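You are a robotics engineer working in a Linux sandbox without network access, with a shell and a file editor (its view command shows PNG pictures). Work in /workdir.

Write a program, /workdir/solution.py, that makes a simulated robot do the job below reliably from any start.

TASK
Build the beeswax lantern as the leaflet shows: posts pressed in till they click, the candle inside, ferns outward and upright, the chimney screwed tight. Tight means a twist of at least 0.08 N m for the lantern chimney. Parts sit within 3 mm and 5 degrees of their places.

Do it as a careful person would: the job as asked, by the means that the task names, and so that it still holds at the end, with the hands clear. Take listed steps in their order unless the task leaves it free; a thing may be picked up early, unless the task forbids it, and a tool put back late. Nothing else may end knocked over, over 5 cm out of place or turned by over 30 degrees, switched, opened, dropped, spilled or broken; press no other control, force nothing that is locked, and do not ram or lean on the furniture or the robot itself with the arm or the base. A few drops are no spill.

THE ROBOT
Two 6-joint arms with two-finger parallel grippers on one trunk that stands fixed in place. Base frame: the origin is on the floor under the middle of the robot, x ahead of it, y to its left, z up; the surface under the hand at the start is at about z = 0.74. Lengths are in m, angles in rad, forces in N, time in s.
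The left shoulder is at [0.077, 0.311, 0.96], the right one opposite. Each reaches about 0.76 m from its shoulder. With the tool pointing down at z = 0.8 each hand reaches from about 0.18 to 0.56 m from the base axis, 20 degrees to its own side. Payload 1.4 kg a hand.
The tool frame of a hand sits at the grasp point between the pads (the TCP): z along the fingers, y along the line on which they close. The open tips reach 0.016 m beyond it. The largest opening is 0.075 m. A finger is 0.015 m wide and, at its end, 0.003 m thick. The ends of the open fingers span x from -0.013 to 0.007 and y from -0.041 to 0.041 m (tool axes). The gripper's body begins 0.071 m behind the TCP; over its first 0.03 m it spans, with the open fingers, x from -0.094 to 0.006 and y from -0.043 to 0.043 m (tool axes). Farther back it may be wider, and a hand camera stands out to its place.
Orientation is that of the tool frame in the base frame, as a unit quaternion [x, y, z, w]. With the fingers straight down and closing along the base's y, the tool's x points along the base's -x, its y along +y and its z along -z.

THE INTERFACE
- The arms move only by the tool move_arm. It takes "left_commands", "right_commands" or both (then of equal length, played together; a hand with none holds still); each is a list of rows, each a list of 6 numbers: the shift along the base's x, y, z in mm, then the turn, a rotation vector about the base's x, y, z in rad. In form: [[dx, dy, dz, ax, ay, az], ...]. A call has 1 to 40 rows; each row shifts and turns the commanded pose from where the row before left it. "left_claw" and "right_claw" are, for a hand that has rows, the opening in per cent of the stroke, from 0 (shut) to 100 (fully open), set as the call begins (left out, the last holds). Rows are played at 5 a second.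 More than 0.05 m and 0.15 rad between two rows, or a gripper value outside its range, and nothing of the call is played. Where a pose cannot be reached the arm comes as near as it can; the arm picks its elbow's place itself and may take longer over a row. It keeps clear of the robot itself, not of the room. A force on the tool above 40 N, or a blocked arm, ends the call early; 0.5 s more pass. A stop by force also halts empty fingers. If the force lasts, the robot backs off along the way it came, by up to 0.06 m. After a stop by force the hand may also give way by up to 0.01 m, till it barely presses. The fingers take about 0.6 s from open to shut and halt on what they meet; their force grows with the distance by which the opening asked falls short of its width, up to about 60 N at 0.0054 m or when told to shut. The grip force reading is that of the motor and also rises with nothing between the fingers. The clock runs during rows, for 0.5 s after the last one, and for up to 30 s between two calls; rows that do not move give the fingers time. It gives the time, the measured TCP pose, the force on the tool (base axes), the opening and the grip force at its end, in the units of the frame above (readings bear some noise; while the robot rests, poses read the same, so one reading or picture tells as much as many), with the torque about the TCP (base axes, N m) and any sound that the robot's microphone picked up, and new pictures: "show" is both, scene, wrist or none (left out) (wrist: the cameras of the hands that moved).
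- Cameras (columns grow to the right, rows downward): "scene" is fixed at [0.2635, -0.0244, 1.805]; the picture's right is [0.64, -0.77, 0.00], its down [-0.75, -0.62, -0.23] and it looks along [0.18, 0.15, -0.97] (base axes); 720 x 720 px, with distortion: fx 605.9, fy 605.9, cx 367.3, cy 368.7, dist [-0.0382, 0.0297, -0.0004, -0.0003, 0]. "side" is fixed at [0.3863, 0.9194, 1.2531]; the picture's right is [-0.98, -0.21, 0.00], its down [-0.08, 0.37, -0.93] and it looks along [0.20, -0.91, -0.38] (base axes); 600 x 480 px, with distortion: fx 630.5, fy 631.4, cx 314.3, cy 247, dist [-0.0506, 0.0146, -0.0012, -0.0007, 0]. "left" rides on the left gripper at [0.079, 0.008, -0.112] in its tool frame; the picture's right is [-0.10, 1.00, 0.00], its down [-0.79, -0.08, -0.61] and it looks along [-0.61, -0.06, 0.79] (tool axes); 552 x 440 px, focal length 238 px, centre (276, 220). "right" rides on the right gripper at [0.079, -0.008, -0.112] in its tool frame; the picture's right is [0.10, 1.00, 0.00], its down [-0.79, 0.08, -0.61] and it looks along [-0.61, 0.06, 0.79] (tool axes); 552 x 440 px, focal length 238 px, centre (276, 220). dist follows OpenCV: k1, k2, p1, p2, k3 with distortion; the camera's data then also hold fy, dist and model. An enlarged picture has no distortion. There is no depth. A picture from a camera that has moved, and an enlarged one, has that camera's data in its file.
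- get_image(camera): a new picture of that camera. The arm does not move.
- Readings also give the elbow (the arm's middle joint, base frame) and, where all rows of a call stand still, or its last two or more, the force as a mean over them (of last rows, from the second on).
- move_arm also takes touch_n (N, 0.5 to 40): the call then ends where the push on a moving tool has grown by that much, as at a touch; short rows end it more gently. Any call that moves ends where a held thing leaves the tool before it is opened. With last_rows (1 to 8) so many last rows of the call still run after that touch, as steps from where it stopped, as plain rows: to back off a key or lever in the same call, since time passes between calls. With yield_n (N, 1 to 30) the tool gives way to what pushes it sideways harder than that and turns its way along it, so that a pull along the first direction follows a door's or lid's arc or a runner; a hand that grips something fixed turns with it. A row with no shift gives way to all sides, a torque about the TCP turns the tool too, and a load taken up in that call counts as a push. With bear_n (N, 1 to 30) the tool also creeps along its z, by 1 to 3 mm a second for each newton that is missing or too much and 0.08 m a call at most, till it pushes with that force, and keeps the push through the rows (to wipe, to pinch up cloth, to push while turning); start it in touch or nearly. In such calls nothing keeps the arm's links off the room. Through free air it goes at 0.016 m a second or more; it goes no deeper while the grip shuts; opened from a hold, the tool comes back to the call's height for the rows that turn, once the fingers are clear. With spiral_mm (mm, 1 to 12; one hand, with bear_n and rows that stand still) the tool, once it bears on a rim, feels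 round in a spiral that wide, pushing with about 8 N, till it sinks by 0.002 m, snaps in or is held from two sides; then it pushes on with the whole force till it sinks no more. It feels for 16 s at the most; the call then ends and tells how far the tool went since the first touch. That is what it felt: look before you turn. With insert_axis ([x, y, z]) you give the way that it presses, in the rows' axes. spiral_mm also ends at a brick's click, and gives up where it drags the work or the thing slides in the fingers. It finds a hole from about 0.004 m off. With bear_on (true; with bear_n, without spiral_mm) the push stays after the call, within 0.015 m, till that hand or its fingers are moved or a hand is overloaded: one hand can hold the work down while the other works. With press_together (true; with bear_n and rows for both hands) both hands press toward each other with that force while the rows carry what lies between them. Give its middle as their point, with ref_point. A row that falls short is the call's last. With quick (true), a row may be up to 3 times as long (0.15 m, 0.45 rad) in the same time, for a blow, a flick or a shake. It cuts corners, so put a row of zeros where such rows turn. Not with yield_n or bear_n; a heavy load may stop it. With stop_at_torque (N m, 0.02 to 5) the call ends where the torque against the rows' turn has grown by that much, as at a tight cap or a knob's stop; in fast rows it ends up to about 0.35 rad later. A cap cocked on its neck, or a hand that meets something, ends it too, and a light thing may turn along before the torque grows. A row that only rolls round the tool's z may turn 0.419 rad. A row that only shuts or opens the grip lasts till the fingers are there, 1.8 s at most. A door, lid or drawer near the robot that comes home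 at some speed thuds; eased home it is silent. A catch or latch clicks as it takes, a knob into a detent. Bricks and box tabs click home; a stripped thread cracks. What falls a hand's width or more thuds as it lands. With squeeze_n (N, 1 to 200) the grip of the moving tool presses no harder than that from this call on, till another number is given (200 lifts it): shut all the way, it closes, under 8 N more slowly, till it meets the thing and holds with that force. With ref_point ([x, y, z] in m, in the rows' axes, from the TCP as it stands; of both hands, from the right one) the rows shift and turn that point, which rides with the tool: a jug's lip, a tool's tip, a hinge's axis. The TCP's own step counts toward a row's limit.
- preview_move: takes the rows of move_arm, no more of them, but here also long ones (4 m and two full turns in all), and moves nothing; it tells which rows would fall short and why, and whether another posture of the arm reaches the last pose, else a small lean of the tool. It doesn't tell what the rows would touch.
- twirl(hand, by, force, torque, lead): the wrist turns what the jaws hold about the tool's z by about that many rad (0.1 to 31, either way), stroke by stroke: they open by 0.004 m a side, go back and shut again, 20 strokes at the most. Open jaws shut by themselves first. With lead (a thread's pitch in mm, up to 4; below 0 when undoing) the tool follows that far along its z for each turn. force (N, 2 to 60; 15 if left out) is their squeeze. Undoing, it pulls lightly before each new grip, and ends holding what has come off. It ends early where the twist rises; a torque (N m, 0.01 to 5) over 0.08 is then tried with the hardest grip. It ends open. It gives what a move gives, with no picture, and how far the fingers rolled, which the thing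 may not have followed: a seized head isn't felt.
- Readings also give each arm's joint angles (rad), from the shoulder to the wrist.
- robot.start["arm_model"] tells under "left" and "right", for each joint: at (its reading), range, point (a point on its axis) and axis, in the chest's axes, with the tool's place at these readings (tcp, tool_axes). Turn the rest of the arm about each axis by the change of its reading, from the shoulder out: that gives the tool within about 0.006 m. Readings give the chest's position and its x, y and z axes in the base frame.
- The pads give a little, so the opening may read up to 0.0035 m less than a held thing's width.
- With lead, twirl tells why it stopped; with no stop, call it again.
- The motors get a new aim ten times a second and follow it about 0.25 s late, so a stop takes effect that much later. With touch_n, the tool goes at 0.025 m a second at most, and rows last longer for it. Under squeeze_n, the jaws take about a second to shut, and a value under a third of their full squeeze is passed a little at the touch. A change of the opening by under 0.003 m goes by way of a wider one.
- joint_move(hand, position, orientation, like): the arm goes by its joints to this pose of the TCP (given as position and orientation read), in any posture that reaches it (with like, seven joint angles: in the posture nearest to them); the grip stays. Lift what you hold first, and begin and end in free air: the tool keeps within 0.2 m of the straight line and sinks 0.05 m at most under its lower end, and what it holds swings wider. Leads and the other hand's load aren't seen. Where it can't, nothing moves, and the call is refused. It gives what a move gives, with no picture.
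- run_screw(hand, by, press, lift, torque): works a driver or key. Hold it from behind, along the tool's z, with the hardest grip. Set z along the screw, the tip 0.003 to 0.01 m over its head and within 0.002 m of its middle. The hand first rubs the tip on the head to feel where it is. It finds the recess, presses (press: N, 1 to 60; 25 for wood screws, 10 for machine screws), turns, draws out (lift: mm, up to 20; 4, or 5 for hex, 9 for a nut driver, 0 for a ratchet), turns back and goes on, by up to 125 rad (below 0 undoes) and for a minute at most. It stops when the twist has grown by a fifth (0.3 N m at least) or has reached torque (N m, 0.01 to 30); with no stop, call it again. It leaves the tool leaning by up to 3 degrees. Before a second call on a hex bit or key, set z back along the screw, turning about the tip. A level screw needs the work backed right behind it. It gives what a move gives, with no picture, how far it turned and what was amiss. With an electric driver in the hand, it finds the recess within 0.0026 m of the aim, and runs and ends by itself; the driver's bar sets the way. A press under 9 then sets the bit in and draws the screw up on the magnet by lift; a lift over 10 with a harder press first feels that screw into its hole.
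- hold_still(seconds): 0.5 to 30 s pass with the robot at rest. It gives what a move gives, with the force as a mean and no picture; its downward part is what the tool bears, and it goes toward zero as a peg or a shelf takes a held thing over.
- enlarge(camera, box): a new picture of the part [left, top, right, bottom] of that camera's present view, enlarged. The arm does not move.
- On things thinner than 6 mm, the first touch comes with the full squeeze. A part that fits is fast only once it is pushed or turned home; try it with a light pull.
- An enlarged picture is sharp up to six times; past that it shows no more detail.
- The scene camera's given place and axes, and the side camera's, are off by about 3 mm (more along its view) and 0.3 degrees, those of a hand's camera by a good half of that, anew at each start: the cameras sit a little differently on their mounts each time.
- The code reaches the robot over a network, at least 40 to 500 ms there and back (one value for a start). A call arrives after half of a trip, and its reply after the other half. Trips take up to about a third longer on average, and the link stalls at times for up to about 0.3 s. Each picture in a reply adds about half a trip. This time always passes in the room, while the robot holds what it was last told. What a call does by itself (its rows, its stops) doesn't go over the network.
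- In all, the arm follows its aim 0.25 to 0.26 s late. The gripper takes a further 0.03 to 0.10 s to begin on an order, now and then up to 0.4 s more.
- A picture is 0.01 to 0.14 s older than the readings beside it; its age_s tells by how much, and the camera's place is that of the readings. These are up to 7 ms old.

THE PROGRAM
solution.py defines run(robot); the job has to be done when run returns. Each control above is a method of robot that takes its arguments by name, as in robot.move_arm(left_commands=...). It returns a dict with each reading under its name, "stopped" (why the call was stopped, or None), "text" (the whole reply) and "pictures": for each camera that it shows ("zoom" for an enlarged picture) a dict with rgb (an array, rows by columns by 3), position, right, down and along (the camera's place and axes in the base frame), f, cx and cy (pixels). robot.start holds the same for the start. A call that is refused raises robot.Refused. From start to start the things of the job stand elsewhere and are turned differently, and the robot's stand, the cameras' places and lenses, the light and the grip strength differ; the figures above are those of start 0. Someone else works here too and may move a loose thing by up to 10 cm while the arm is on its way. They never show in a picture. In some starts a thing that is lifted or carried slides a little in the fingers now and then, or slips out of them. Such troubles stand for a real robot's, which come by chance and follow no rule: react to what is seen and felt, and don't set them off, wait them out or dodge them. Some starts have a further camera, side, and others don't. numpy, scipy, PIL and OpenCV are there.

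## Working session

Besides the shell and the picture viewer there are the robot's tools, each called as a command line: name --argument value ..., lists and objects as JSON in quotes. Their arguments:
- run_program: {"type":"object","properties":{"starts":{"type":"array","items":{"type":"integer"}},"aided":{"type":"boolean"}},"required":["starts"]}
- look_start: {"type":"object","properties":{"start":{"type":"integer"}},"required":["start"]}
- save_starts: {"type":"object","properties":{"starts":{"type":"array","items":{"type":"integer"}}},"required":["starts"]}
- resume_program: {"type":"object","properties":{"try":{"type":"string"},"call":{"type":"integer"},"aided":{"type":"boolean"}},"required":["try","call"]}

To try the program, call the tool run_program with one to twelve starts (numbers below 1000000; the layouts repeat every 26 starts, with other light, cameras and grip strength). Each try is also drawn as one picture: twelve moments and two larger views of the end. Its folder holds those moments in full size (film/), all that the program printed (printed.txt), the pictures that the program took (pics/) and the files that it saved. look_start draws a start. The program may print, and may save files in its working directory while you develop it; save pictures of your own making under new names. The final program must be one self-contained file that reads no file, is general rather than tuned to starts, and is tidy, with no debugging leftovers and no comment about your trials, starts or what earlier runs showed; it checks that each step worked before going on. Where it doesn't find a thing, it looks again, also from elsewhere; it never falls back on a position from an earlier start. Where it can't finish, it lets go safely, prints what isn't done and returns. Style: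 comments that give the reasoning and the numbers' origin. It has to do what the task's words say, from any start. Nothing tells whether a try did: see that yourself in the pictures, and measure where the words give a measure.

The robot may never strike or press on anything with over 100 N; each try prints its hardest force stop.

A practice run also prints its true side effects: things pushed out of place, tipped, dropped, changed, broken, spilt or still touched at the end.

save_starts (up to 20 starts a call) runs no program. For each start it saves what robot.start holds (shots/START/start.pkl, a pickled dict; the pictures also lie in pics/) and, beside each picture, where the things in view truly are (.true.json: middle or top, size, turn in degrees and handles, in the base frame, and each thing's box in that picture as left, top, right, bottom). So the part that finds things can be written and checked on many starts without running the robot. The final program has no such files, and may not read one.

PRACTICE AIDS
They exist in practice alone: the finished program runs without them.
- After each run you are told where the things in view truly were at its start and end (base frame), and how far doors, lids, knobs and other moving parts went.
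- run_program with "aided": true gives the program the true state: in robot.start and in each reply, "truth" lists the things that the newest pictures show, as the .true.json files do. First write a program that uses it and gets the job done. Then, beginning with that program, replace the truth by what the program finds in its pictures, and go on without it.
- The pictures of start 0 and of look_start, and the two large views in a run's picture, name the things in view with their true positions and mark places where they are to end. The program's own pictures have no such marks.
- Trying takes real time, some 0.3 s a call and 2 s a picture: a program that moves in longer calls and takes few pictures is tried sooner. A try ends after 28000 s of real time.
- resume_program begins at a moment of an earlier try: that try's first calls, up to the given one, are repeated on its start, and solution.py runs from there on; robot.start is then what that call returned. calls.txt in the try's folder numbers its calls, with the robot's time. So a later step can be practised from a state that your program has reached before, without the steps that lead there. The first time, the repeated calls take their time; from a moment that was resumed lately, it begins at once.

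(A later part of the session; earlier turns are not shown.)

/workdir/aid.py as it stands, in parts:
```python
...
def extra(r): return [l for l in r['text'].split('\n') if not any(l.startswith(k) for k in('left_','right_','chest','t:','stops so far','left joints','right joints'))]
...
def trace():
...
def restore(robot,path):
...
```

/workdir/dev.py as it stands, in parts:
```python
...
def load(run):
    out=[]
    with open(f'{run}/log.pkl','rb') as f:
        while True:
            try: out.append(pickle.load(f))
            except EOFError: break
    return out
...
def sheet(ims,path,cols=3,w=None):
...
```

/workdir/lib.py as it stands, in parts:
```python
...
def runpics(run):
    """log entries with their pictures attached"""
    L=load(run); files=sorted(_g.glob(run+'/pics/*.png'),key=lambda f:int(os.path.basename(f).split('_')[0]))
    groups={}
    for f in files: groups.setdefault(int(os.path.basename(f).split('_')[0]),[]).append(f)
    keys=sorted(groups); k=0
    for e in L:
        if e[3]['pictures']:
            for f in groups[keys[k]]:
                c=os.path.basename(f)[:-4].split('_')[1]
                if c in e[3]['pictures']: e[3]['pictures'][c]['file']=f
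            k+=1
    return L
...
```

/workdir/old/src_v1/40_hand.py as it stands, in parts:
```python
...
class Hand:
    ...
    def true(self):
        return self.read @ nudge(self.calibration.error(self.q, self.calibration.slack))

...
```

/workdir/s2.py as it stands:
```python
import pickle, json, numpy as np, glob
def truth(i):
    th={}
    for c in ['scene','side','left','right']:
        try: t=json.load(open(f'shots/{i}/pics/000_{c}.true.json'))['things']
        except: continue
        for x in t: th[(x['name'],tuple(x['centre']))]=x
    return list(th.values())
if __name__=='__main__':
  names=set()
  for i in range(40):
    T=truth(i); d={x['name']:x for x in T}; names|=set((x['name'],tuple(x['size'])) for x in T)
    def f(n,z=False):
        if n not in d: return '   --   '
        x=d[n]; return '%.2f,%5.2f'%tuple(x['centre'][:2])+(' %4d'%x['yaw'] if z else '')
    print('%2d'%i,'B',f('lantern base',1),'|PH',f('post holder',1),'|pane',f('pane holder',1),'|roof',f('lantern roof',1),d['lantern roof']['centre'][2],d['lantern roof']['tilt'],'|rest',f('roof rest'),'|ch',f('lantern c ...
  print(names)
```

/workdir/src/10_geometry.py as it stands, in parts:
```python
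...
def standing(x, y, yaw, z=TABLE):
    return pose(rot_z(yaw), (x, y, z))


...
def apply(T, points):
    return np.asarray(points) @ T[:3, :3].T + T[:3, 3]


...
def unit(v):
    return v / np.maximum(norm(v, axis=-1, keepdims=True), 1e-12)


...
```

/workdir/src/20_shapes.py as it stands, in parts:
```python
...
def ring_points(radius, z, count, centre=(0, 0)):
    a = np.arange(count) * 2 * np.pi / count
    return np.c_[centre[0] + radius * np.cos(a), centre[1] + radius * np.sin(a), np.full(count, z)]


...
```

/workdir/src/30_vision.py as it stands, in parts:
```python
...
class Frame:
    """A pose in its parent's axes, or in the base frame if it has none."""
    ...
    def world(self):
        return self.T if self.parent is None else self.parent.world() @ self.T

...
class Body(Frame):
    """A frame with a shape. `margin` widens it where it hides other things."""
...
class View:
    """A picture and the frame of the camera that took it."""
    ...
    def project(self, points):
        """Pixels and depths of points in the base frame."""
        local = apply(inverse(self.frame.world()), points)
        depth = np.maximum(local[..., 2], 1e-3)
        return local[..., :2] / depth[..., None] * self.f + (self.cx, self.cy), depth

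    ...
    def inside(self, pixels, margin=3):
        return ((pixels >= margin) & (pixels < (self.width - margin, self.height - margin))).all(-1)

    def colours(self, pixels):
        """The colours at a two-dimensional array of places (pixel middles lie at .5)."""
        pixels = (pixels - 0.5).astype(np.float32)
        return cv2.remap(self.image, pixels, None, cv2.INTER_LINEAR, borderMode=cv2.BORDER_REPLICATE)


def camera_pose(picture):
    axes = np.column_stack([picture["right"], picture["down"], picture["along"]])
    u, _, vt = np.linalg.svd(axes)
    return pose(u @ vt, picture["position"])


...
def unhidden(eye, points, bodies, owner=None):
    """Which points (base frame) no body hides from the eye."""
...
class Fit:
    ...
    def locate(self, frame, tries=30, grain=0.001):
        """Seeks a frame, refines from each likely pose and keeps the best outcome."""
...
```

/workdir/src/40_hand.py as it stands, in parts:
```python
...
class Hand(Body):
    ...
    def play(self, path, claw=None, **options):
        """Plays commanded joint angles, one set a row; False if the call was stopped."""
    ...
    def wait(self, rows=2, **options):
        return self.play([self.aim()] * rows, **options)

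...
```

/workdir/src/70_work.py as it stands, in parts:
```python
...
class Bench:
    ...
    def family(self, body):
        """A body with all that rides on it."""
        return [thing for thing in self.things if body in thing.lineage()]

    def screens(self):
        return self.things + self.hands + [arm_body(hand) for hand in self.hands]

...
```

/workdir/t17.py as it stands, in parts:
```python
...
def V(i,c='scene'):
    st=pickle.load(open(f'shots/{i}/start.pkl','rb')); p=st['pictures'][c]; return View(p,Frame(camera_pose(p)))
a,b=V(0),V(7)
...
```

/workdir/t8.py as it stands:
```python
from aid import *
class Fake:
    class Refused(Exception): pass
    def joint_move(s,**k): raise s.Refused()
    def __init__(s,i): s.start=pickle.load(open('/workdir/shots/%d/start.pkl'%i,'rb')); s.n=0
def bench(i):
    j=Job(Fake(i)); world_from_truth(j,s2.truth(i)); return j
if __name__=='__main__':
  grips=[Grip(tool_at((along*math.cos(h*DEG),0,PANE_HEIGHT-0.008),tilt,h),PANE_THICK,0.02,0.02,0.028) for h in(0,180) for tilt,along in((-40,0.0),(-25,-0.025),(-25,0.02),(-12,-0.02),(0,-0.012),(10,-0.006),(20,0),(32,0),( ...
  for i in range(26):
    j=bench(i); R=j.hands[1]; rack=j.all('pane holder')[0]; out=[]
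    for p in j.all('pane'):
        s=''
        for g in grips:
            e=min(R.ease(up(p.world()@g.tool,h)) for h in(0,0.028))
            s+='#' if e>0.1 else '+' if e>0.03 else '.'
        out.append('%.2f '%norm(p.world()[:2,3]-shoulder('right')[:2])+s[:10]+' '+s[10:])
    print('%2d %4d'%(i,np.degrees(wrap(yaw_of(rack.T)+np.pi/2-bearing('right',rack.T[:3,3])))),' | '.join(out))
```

View /workdir/v/a.jpg

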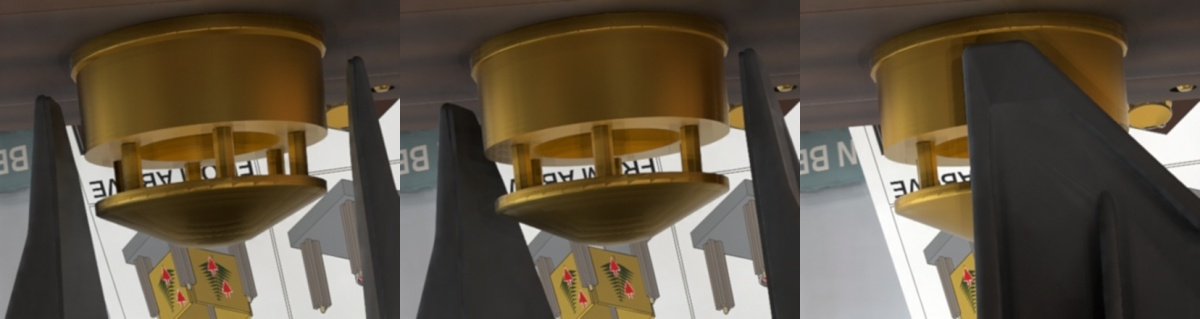

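```bash
cd /workdir; cp solution.py old/e24.py; cat > solution.py <<'E'
import sys; sys.path.insert(0,'/workdir')
from aid import *
trace()
def run(robot):
    r=Log(robot); j=restore(r,'024_start7/state_tight.pkl'); L,R=j.hands
    h=R
    def ramp(tag,sign,n,step,stop):
        q0=h.q.copy(); out=[]
        for k in range(1,n+1):
            q=q0.copy(); q[5]+=sign*step*k
            h.play([q]*2); out.append('%d:%.2f'%((h.q-q0)[5]*1000,h.reply['right_torque'][2])+(str(extra(h.reply)) if extra(h.reply) else ''))
            if abs(h.reply['right_torque'][2])>stop or abs(h.q-q0)[5]>0.2: break
        print('RAMP',tag,' '.join(out)); h.play([h.q]*2)
    h.wait(6,claw=0,squeeze_n=40)
    ramp('undo',-1,25,0.01,2)
    ramp('tighten .2',1,40,0.01,0.2)
    ramp('tighten .2',1,40,0.01,0.2)
    ramp('undo',-1,25,0.01,2)
    ramp('tighten',1,40,0.015,1.0)
    ramp('tighten',1,40,0.015,1.0)
    h.wait(3,claw=0.062)
E
```

```text
(no output)
```

resume_program --try "024_start7" --call 424

```text
start 7: the program ran to its end; ended at 826 s after 122 calls; force stops 0; side effects: none; picture: runs/025_start7/film.png
truly, at the start (base frame, m): lantern base middle [0.407, -0.05, 0.753], turned -140.0 degrees; votive candle middle [0.489, -0.485, 0.765], turned 82.0 degrees; beeswax pane middle [0.415, -0.369, 0.8], turned -92.0 degrees; beeswax pane middle [0.455, -0.37, 0.8], turned -92.0 degrees; beeswax pane middle [0.495, -0.372, 0.8], turned -92.0 degrees; beeswax pane middle [0.535, -0.374, 0.8], turned -92.0 degrees; lantern roof middle [0.585, 0.275, 0.755], turned -83.0 degrees; lantern post middle [0.386, 0.283, 0.814], turned -105.0 degrees; lantern post middle [0.374, 0.237, 0.814], turned -105.0 degrees; lantern post middle [0.361, 0.19, 0.814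], turned -105.0 degrees; lantern post middle [0.349, 0.144, 0.814], turned -105.0 degrees; lantern chimney middle [0.394, -0.198, 0.762], turned 166.0 degrees; post holder middle [0.367, 0.213, 0.75], turned -105.0 degrees; pane holder middle [0.475, -0.371, 0.753], turned -92.0 degrees; roof rest middle [0.515, 0.231, 0.746], turned -58.0 degrees; leaflet middle [0.686, -0.08, 0.873], turned -99.0 degrees
truly, at the end (base frame, m): lantern base middle [0.299, -0.04, 0.753], turned -131.0 degrees; votive candle middle [0.298, -0.04, 0.785], turned 139.0 degrees; beeswax pane middle [0.415, -0.369, 0.8], turned -92.0 degrees; beeswax pane middle [0.455, -0.37, 0.8], turned -92.0 degrees; beeswax pane middle [0.495, -0.372, 0.8], turned -92.0 degrees; beeswax pane middle [0.535, -0.374, 0.8], turned -92.0 degrees; lantern roof middle [0.299, -0.04, 0.883], turned -131.0 degrees; lantern post middle [0.293, 0.033, 0.82], turned -131.0 degrees; lantern post middle [0.225, -0.045, 0.82], turned -131.0 degrees; lantern post middle [0.372, -0.034, 0.82], turned -131.0 degrees; lantern post middle [0.304, -0.113, 0.82], turned -132.0 degrees; lantern chimney middle [0.299, -0.04, 0.904], turned -161.0 degrees; post holder middle [0.365, 0.214, 0.75], turned -105.0 degrees; roof rest middle [0.515, 0.231, 0.746], turned -58.0 degrees; leaflet middle [0.686, -0.08, 0.873], turned -99.0 degrees; pane holder middle [0.475, -0.371, 0.753], turned -92.0 degrees
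```

```bash
cd /workdir; grep RAMP runs/025_start7/out.txt
```

```text
RAMP undo -2:-0.05 -5:-0.09 -7:-0.15 -10:-0.16 -21:-0.17 -28:-0.17 -37:-0.19 -50:-0.12 -55:-0.15 -66:-0.18 -78:-0.19 -84:-0.18 -94:-0.14 -102:-0.19 -119:-0.19 -124:-0.19 -133:-0.15 -148:-0.14 -157:-0.13 -165:-0.14 -173:-0.15 -183:-0.18 -190:-0.15 -204:-0.14
RAMP tighten .2 4:0.05 6:0.09 14:0.14 23:0.18 30:0.12 41:0.15 52:0.17 55:0.15 72:0.19 74:0.19 82:0.16 91:0.16 102:0.16 111:0.16 124:0.20 130:0.16 138:0.17 152:0.20 157:0.19 170:0.20 180:0.16 192:0.17 201:0.16
RAMP tighten .2 1:0.06 3:0.13 5:0.12 14:0.15 17:0.24
RAMP undo -2:-0.01 -13:-0.06 -20:-0.03 -23:-0.10 -28:-0.16 -35:-0.16 -48:-0.19 -55:-0.20 -63:-0.16 -69:-0.17 -77:-0.18 -89:-0.16 -96:-0.18 -108:-0.20 -115:-0.18 -126:-0.19 -138:-0.18 -144:-0.14 -156:-0.21 -163:-0.16 -173:-0.15 -184:-0.19 -192:-0.16 -206:-0.12
RAMP tighten 5:0.03 18:0.11 25:0.12 36:0.16 53:0.17 61:0.15 82:0.19 89:0.19 104:0.18 121:0.15 138:0.20 152:0.14 165:0.19 178:0.17 190:0.16 203:0.23
RAMP tighten 2:0.10 4:0.19 7:0.32 7:0.47 9:0.56 14:0.67 22:0.67 36:0.70 51:0.63 63:0.69 81:0.65 93:0.65 107:0.69 120:0.68 143:0.65 155:0.69 170:0.62 187:0.73 197:0.68 215:0.63
```

```bash
cd /workdir; cat > t18.py <<'E'
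from lib import *
import s2
for i in range(26):
    T=s2.truth(i); d={x['name']:x for x in T}
    def f(n,z=True):
        if n not in d: return '--'
        x=d[n]; return '%.2f,%5.2f'%tuple(x['centre'][:2])+(' %4d'%x['yaw'] if z else '')
    print('%2d'%i,'B',f('lantern base'),'|P',f('post holder'),'|K',f('pane holder'),'|R',f('lantern roof',0),'%.3f'%d['lantern roof']['centre'][2],'|r',f('roof rest',0),'|c',f('votive candle',0),'|h',f('lantern chimney',0),'|L',f('leaflet'))
print([x for x in T if x['name'] in('leaflet','roof rest','lantern roof')])
print(set(x['name'] for i in range(40) for x in s2.truth(i)))
E
python t18.py
```

```text
 0 B 0.44,-0.04   44 |P 0.46, 0.18  -90 |K 0.47,-0.27  -88 |R 0.59, 0.19 0.746 |r 0.60, 0.35 |c 0.75,-0.22 |h 0.59,-0.10 |L --
 1 B 0.56, 0.10  158 |P 0.42, 0.36  -78 |K 0.46,-0.23  -74 |R 0.73, 0.38 0.746 |r 0.60, 0.41 |c 0.59,-0.05 |h 0.36, 0.11 |L --
 2 B 0.33,-0.08  -58 |P 0.36, 0.22 -113 |K 0.52,-0.31 -107 |R 0.57, 0.24 0.758 |r 0.55, 0.26 |c 0.58,-0.04 |h 0.56,-0.17 |L --
 3 B 0.48, 0.06 -127 |P 0.36, 0.30  -89 |K 0.43,-0.25 -103 |R 0.54, 0.49 0.746 |r 0.60, 0.35 |c 0.67,-0.28 |h 0.57, 0.25 |L --
 4 B 0.59,-0.01   84 |P 0.41, 0.34  -95 |K 0.55,-0.27  -63 |R 0.61, 0.28 0.755 |r 0.55, 0.35 |c 0.28,-0.24 |h 0.47, 0.14 |L --
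 5 B 0.54, 0.11  -88 |P 0.32, 0.18 -112 |K 0.56,-0.29 -112 |R 0.66, 0.38 0.754 |r 0.55, 0.35 |c 0.56,-0.05 |h 0.42, 0.49 |L --
 6 B 0.46,-0.00   76 |P 0.47, 0.19  -69 |K 0.48,-0.39  -79 |R 0.75, 0.22 0.746 |r -- |c 0.48,-0.19 |h 0.59,-0.15 |L --
 7 B 0.41,-0.05 -140 |P 0.37, 0.21 -105 |K 0.47,-0.37  -92 |R 0.58, 0.28 0.755 |r 0.52, 0.23 |c 0.49,-0.48 |h 0.39,-0.20 |L 0.69,-0.08  -99
 8 B 0.47,-0.05   -2 |P 0.46, 0.22 -120 |K 0.39,-0.31  -72 |R 0.72, 0.29 0.756 |r -- |c 0.64,-0.20 |h 0.49, 0.44 |L --
 9 B 0.51,-0.01    5 |P 0.32, 0.17 -129 |K 0.47,-0.31 -110 |R 0.53, 0.47 0.753 |r 0.55, 0.35 |c 0.46, 0.12 |h 0.23, 0.36 |L --
10 B 0.40, 0.08   50 |P 0.41, 0.35  -88 |K 0.52,-0.18  -62 |R 0.64, 0.40 0.758 |r 0.62, 0.37 |c 0.59, 0.03 |h 0.22, 0.14 |L --
11 B 0.39, 0.07   91 |P 0.42, 0.28 -121 |K 0.54,-0.19  -60 |R 0.67, 0.13 0.746 |r 0.65, 0.35 |c 0.71,-0.25 |h 0.55, 0.45 |L --
12 B 0.41,-0.08  -29 |P 0.40, 0.18  -96 |K 0.50,-0.40 -116 |R 0.67, 0.36 0.754 |r 0.61, 0.28 |c 0.58,-0.24 |h 0.59,-0.12 |L --
13 B 0.44, 0.04   79 |P 0.52, 0.25  -84 |K 0.54,-0.15  -79 |R 0.66, 0.26 0.754 |r -- |c 0.75, 0.03 |h 0.37, 0.20 |L --
14 B 0.56,-0.16  161 |P 0.41, 0.25  -91 |K 0.45,-0.35  -78 |R 0.69, 0.33 0.756 |r 0.63, 0.32 |c 0.47,-0.01 |h 0.53, 0.15 |L --
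15 B 0.47, 0.05  -95 |P 0.37, 0.33  -68 |K 0.45,-0.28  -96 |R 0.56, 0.43 0.757 |r 0.56, 0.37 |c 0.64,-0.17 |h 0.31, 0.10 |L --
16 B 0.49,-0.07  147 |P 0.49, 0.17  -88 |K 0.52,-0.40 -101 |R 0.68, 0.21 0.755 |r -- |c 0.34,-0.20 |h 0.65, 0.09 |L --
17 B 0.45,-0.01   79 |P 0.37, 0.23  -73 |K 0.41,-0.29  -81 |R 0.59, 0.27 0.754 |r 0.57, 0.35 |c 0.63,-0.04 |h 0.46, 0.19 |L --
18 B 0.38,-0.06   81 |P 0.50, 0.23  -82 |K 0.46,-0.22  -74 |R 0.33, 0.12 0.746 |r 0.60, 0.30 |c 0.53, 0.04 |h 0.70, 0.17 |L --
19 B 0.49,-0.09   45 |P 0.35, 0.23 -123 |K 0.55,-0.32  -71 |R 0.57, 0.13 0.746 |r 0.60, 0.30 |c 0.67,-0.05 |h 0.69, 0.09 |L --
20 B 0.60, 0.09  -75 |P 0.49, 0.31  -81 |K 0.49,-0.21  -71 |R 0.67, 0.32 0.754 |r -- |c 0.48,-0.05 |h 0.75, 0.06 |L --
21 B 0.58, 0.09  178 |P 0.39, 0.20  -53 |K 0.49,-0.27  -90 |R 0.59, 0.42 0.758 |r 0.55, 0.39 |c 0.47,-0.08 |h 0.41, 0.39 |L --
22 B 0.45,-0.01  170 |P 0.46, 0.20  -71 |K 0.50,-0.34  -58 |R 0.65, 0.35 0.754 |r -- |c 0.49,-0.18 |h 0.64, 0.09 |L --
23 B 0.45, 0.03   69 |P 0.36, 0.29  -85 |K 0.45,-0.29  -61 |R 0.55, 0.27 0.753 |r 0.56, 0.38 |c 0.56,-0.11 |h 0.35, 0.44 |L --
24 B 0.39,-0.02   14 |P 0.47, 0.23 -100 |K 0.55,-0.34 -106 |R 0.64, 0.17 0.755 |r 0.60, 0.26 |c 0.39,-0.27 |h 0.34, 0.13 |L --
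25 B 0.51,-0.02    4 |P 0.42, 0.23  -96 |K 0.55,-0.26 -126 |R 0.76, 0.19 0.746 |r 0.55, 0.26 |c 0.39,-0.24 |h 0.24, 0.14 |L --
[{'name': 'lantern roof', 'centre': [0.762, 0.193, 0.746], 'size': [0.132, 0.132, 0.013], 'yaw': 47.0, 'tilt': 0, 'foot_top_z': [0.74, 0.753], 'box': [461, 302, 529, 341]}, {'name': 'roof rest', 'centre': [0.553, 0.255, 0.746], 'size': [0.082, 0.1, 0.012], 'yaw': -90.0, 'tilt': 0, 'foot_top_z': [0.74, 0.752], 'box': [545, 281, 552, 291]}]
{'beeswax pane', 'lantern chimney', 'leaflet', 'pane holder', 'lantern roof', 'roof rest', 'lantern base', 'votive candle', 'lantern post', 'post holder'}
```

```bash
cd /workdir; cat > t19.py <<'E'
from lib import *
import s2
def V(i,c='scene'):
    st=pickle.load(open(f'shots/{i}/start.pkl','rb')); p=st['pictures'][c]; return View(p,Frame(camera_pose(p)))
if __name__=='__main__':
  ims=[]
  X,Y=np.meshgrid(np.arange(0.98,0.12,-0.004),np.arange(0.66,-0.66,-0.004),indexing='ij')
  for i in range(40):
    v=V(i); px,_=v.project(np.stack([X,Y,X*0+0.75],-1)); im=v.colours(px)*v.inside(px)[...,None]
    im=im[:,:,::-1].astype(np.uint8).copy(); cv2.putText(im,str(i),(5,20),0,0.7,(0,0,255),2)
    ims.append(im)
  print(np.array([V(i).frame.T[:3,3] for i in range(40)]).round(2).T, [round(V(i).f) for i in range(40)])
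  sheet(ims[:30],'v/a.jpg',5)
E
python t19.py
```

```text
[[ 0.26  0.24  0.55  0.    0.61  0.07  0.23  0.79  0.29  0.39  0.7   0.61  0.18  0.45  0.58  0.21  0.32  0.56  0.03  0.67  0.19  0.5   0.25  0.48  0.63  0.06  0.54
  -0.01  0.16  0.16  0.52  0.12  0.02  0.49  0.16  0.61  0.8   0.3   0.08  0.22]
 [-0.02  0.33  0.01 -0.2   0.16 -0.    0.16 -0.14 -0.29 -0.03  0.02 -0.29  0.08 -0.15 -0.32  0.32  0.11  0.33 -0.15 -0.06  0.16 -0.12  0.35  0.2  -0.33  0.11  0.14
   0.25  0.35  0.25  0.19  0.11 -0.08  0.22 -0.02 -0.23 -0.07  0.01 -0.13 -0.25]
 [ 1.8   1.86  2.21  2.16  1.81  2.26  1.85  2.2   1.84  1.93  1.9   1.81  1.9   1.86  1.83  1.87  2.22  1.76  2.14  1.79  1.87  2.2   2.18  2.19  1.8   2.18  1.83
   2.17  2.13  1.86  2.17  1.9   2.15  2.22  1.87  1.85  1.86  1.81  1.86  1.8 ]] [606, 602, 928, 928, 540, 804, 583, 876, 551, 607, 617, 705, 549, 746, 618, 634, 876, 594, 772, 667, 601, 928, 928, 840, 668, 814, 737, 786, 928, 549, 879, 589, 729, 810, 588, 648, 673, 636, 558, 839]
```

View /workdir/v/a.jpg

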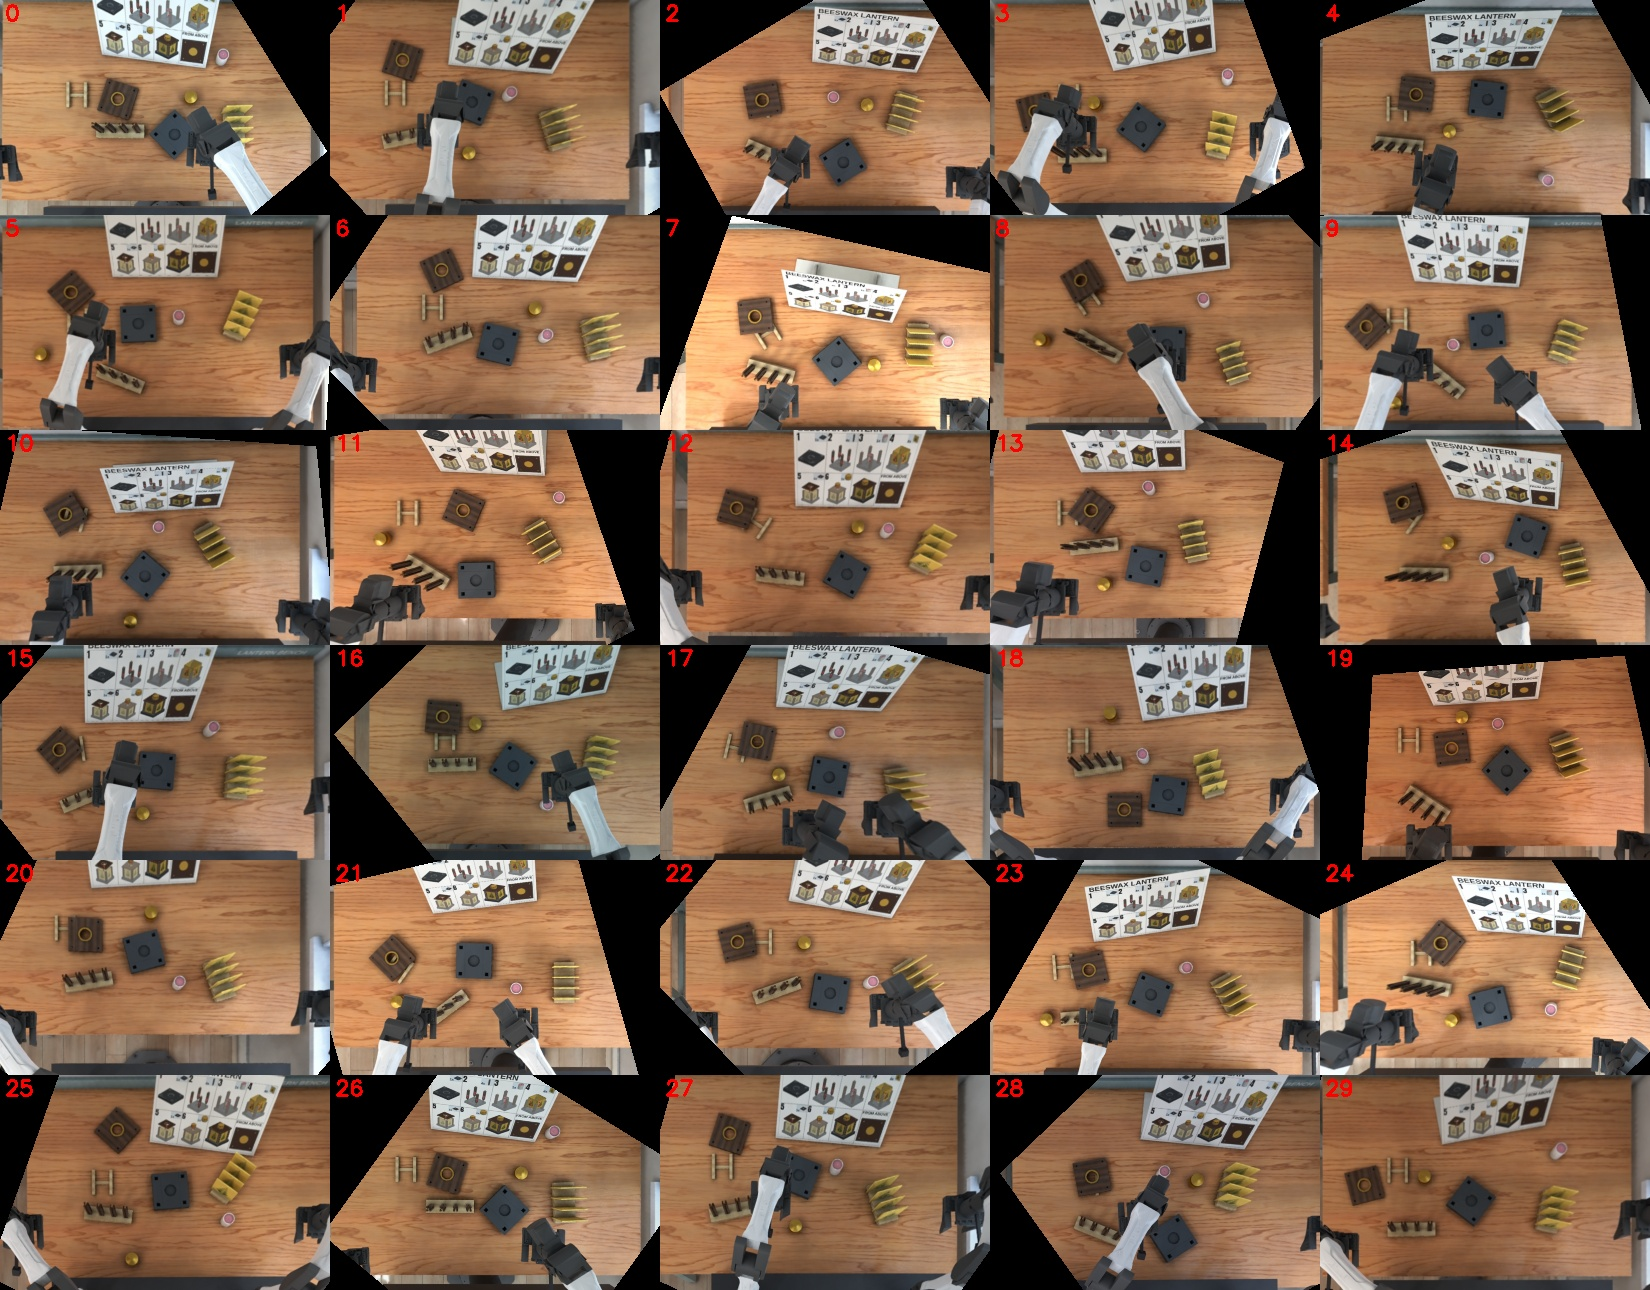

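```bash
cd /workdir; cat > t20.py <<'E'
from t19 import *
from t8 import bench
def feat(c):
    l=np.log(c+8); return np.stack([l[...,0]-l[...,1],l[...,2]-l[...,1],l[...,1]],-1)
S={}
for i in range(40):
    v=V(i); j=bench(i); T=s2.truth(i); scr=j.screens(); eye=v.frame.T[:3,3]
    X,Y=np.meshgrid(np.arange(0.3,0.7,0.01),np.arange(-0.45,0.45,0.01)); P=np.stack([X,Y,X*0+TABLE],-1)
    F=feat(v.colours(v.project(P)[0])); t=np.median(F.reshape(-1,3),0)
    S.setdefault('T',[]).append(t)
    def add(n,b,pts):
        w=apply(b.world(),pts); ok=unhidden(eye,w,scr,b)&v.inside(v.project(w)[0])
        if ok.sum()>3: S.setdefault(n,[]).append(feat(v.colours(v.project(w[ok])[0][None]))[0]-t)
    g=lambda x,y,z:np.array(list(itertools.product(x,y,z)))
    add('base',j.all('base')[0],ring_points(0.045,0.026,30))
    add('roof',j.all('roof')[0],ring_points(0.045,0.012,30))
    add('candle',j.all('candle')[0],ring_points(0.008,0.0501,12))
    add('chimney',j.all('chimney')[0],ring_points(0.014,0.041,12))
    add('pholder',j.all('post holder')[0],g(np.arange(-.08,.081,.01),(-.018,.018),(0.0201,)))
    for p in j.all('pane'): add('pane',p,g((-.04,-.03,.03,.04),(-.0024,.0024),(0.05,0.08,0.1)))
    for p in j.all('post'): add('post',p,g((-.009,.009),(-.005,.005),(0.05,0.08,0.1)))
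    add('table',Body('base',np.eye(4)),P.reshape(-1,3)[(P[...,0].ravel()<0.58)]+(0,0,0.001))
    if i in(11,13,20,21,22): add('floor',Body('base',np.eye(4)),g((0.19,0.21),np.r_[-.4:-.15:.02,.15:.4:.02],(0.74,)))
    if i%26==7: add('leaf',Body('base',standing(0.686,-0.08,-99*DEG)),g(np.arange(-.19,.19,.01),(-0.085,),(0.015,)))
print(np.percentile(S.pop('T'),(0,50,100),axis=0).round(2))
for n,L in S.items():
    m=np.array([np.median(a,0) for a in L]); A=np.vstack(L)
    print('%8s'%n,'median',np.median(m,0).round(2),'min',m.min(0).round(2),'max',m.max(0).round(2),'| 5%',np.percentile(A,5,0).round(2),'95%',np.percentile(A,95,0).round(2))
E
python t20.py; python - <<'E'
import sys; sys.path.insert(0,'/workdir')
from t19 import *
import glob
for f in glob.glob('/workdir/shots/*/pics/*.true.json'):
    for x in json.load(open(f))['things']:
        if x['name']=='leaflet': print(f,x)
E
```

```text
[[ 0.23 -0.44  4.61]
 [ 0.31 -0.34  4.76]
 [ 0.45 -0.31  5.15]]
    base median [-0.41  0.43 -0.53] min [-0.44  0.4  -0.64] max [-0.36  0.44 -0.46] | 5% [-0.43  0.41 -0.6 ] 95% [-0.37  0.45 -0.45]
    roof median [-0.08  0.19 -0.67] min [-0.11  0.15 -0.82] max [-0.05  0.23 -0.56] | 5% [-0.14  0.13 -0.84] 95% [-0.04  0.24 -0.52]
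  candle median [0.06 0.45 0.02] min [-0.02  0.42 -0.09] max [0.1  0.47 0.24] | 5% [-0.07  0.41 -0.15] 95% [0.1  0.47 0.23]
 chimney median [-0.08 -0.47 -0.03] min [-0.11 -0.5  -0.49] max [-0.03 -0.36  0.27] | 5% [-0.16 -0.53 -0.23] 95% [-0.01 -0.28  0.47]
 pholder median [-0.19  0.1   0.07] min [-0.23  0.05 -0.27] max [-0.07  0.15  0.18] | 5% [-0.22  0.04 -0.36] 95% [-0.13  0.16  0.22]
    pane median [-0.13 -0.26  0.14] min [-0.24 -0.49 -0.7 ] max [0.   0.08 0.68] | 5% [-0.21 -0.45 -0.39] 95% [-0.01  0.03  0.47]
    post median [-0.09  0.14 -0.8 ] min [-0.26 -0.01 -1.41] max [0.04 0.33 0.17] | 5% [-0.21  0.03 -1.41] 95% [0.02 0.21 0.05]
   table median [ 0.01 -0.    0.03] min [-0.   -0.03 -0.01] max [0.04 0.   0.09] | 5% [-0.07 -0.06 -0.39] 95% [0.09 0.11 0.29]
    leaf median [-0.26  0.24  0.23] min [-0.3   0.17  0.  ] max [-0.21  0.32  0.47] | 5% [-0.31 -0.11 -0.92] 95% [-0.03  0.36  0.57]
   floor median [-0.19  0.22  0.08] min [-0.2   0.2   0.01] max [-0.19  0.25  0.14] | 5% [-0.32  0.19 -0.52] 95% [-0.16  0.38  0.21]
/workdir/shots/33/pics/000_side.true.json {'name': 'leaflet', 'centre': [0.686, -0.08, 0.873], 'size': [0.42, 0.193, 0.265], 'yaw': -99.0, 'tilt': 0, 'foot_top_z': [0.74, 1.005], 'box': [199, 161, 342, 286]}
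/workdir/shots/33/pics/000_scene.true.json {'name': 'leaflet', 'centre': [0.686, -0.08, 0.873], 'size': [0.42, 0.193, 0.265], 'yaw': -99.0, 'tilt': 0, 'foot_top_z': [0.74, 1.005], 'box': [115, 275, 282, 546]}
/workdir/shots/33/pics/000_right.true.json {'name': 'leaflet', 'centre': [0.686, -0.08, 0.873], 'size': [0.42, 0.193, 0.265], 'yaw': -99.0, 'tilt': 0, 'foot_top_z': [0.74, 1.005], 'box': [319, 286, 546, 440]}
/workdir/shots/33/pics/000_left.true.json {'name': 'leaflet', 'centre': [0.686, -0.08, 0.873], 'size': [0.42, 0.193, 0.265], 'yaw': -99.0, 'tilt': 0, 'foot_top_z': [0.74, 1.005], 'box': [43, 255, 307, 440]}
/workdir/shots/7/pics/000_side.true.json {'name': 'leaflet', 'centre': [0.686, -0.08, 0.873], 'size': [0.42, 0.193, 0.265], 'yaw': -99.0, 'tilt': 0, 'foot_top_z': [0.74, 1.005], 'box': [172, 112, 402, 334]}
/workdir/shots/7/pics/000_scene.true.json {'name': 'leaflet', 'centre': [0.686, -0.08, 0.873], 'size': [0.42, 0.193, 0.265], 'yaw': -99.0, 'tilt': 0, 'foot_top_z': [0.74, 1.005], 'box': [235, 519, 553, 655]}
/workdir/shots/7/pics/000_right.true.json {'name': 'leaflet', 'centre': [0.686, -0.08, 0.873], 'size': [0.42, 0.193, 0.265], 'yaw': -99.0, 'tilt': 0, 'foot_top_z': [0.74, 1.005], 'box': [318, 285, 543, 440]}
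/workdir/shots/7/pics/000_left.true.json {'name': 'leaflet', 'centre': [0.686, -0.08, 0.873], 'size': [0.42, 0.193, 0.265], 'yaw': -99.0, 'tilt': 0, 'foot_top_z': [0.74, 1.005], 'box': [46, 249, 303, 433]}
```

```bash
cd /workdir; cat > t21.py <<'E'
from t19 import *
from t8 import bench
def face(v,p,side,scr,n=40):
    U,W=np.meshgrid(np.linspace(-0.047,0.047,n)*-side,np.linspace(0.108,0,int(n*1.15)))
    P=apply(p.world(),np.stack([U,U*0+side*0.0024,W],-1)); px=v.project(P)[0]; eye=v.frame.world()[:3,3]
    ok=(unhidden(eye,P.reshape(-1,3),scr,p).reshape(U.shape))&v.inside(px)
    res=norm(px[0,0]-px[-1,0])*norm(px[0,0]-px[0,-1])*abs(unit(eye-p.world()[:3,3])@p.world()[:3,1])
    return (v.colours(px)*ok[...,None])[:,:,::-1].astype(np.uint8),res*ok.mean()
rows=[]
for lay in range(26):
    best={}
    for i in (lay,lay+26,lay+52,lay+78):
        if not os.path.exists(f'shots/{i}/start.pkl'): continue
        j=bench(i); scr=j.screens(); st=j.robot.start
        for c in st['pictures']:
            v=V(i,c); 
            rack=j.all('pane holder')[0]
            try: Fit([v],j.family(rack),scr,{rack:(0.006,0.006,0.003,0.01,0.01,0.02)}).locate(rack,10)
            except Exception as e: continue
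            for k,p in enumerate(j.all('pane')):
                im,q=face(v,p,-1,scr)
                if q>best.get(k,(0,))[0]: best[k]=(q,im)
    r=np.hstack([best[k][1] if k in best else np.zeros((46,40,3),np.uint8) for k in range(4)]+[np.zeros((46,20,3),np.uint8)])
    cv2.putText(r,str(lay),(160,20),0,0.4,(255,255,255),1); rows.append(cv2.resize(r,None,fx=1.6,fy=1.6))
sheet(rows,'v/a.jpg',4)
E
python t21.py
```

```text
(no output)
```

save_starts --starts '[40,41,42,43,44,45,46,47,48,49,50,51,52,53,54,55,56,57,58,59]'

```text
shots/40: start.pkl, pics/000_scene.true.json, pics/000_right.true.json, pics/000_left.true.json, pics/000_side.true.json
shots/41: start.pkl, pics/000_scene.true.json, pics/000_right.true.json, pics/000_left.true.json, pics/000_side.true.json
shots/42: start.pkl, pics/000_scene.true.json, pics/000_right.true.json, pics/000_left.true.json, pics/000_side.true.json
shots/43: start.pkl, pics/000_scene.true.json, pics/000_right.true.json, pics/000_left.true.json, pics/000_side.true.json
shots/44: start.pkl, pics/000_scene.true.json, pics/000_right.true.json, pics/000_left.true.json, pics/000_side.true.json
shots/45: start.pkl, pics/000_scene.true.json, pics/000_right.true.json, pics/000_left.true.json, pics/000_side.true.json
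shots/46: start.pkl, pics/000_scene.true.json, pics/000_right.true.json, pics/000_left.true.json, pics/000_side.true.json
shots/47: start.pkl, pics/000_scene.true.json, pics/000_right.true.json, pics/000_left.true.json, pics/000_side.true.json
shots/48: start.pkl, pics/000_scene.true.json, pics/000_right.true.json, pics/000_left.true.json, pics/000_side.true.json
shots/49: start.pkl, pics/000_scene.true.json, pics/000_right.true.json, pics/000_left.true.json, pics/000_side.true.json
shots/50: start.pkl, pics/000_scene.true.json, pics/000_right.true.json, pics/000_left.true.json, pics/000_side.true.json
shots/51: start.pkl, pics/000_scene.true.json, pics/000_right.true.json, pics/000_left.true.json, pics/000_side.true.json
shots/52: start.pkl, pics/000_scene.true.json, pics/000_right.true.json, pics/000_left.true.json, pics/000_side.true.json
shots/53: start.pkl, pics/000_scene.true.json, pics/000_right.true.json, pics/000_left.true.json, pics/000_side.true.json
shots/54: start.pkl, pics/000_scene.true.json, pics/000_right.true.json, pics/000_left.true.json, pics/000_side.true.json
shots/55: start.pkl, pics/000_scene.true.json, pics/000_right.true.json, pics/000_left.true.json, pics/000_side.true.json
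shots/56: start.pkl, pics/000_scene.true.json, pics/000_right.true.json, pics/000_left.true.json, pics/000_side.true.json
shots/57: start.pkl, pics/000_scene.true.json, pics/000_right.true.json, pics/000_left.true.json, pics/000_side.true.json
shots/58: start.pkl, pics/000_scene.true.json, pics/000_right.true.json, pics/000_left.true.json, pics/000_side.true.json
shots/59: start.pkl, pics/000_scene.true.json, pics/000_right.true.json, pics/000_left.true.json, pics/000_side.true.json
```

```bash
cd /workdir; python t21.py
```

```text
(no output)
```

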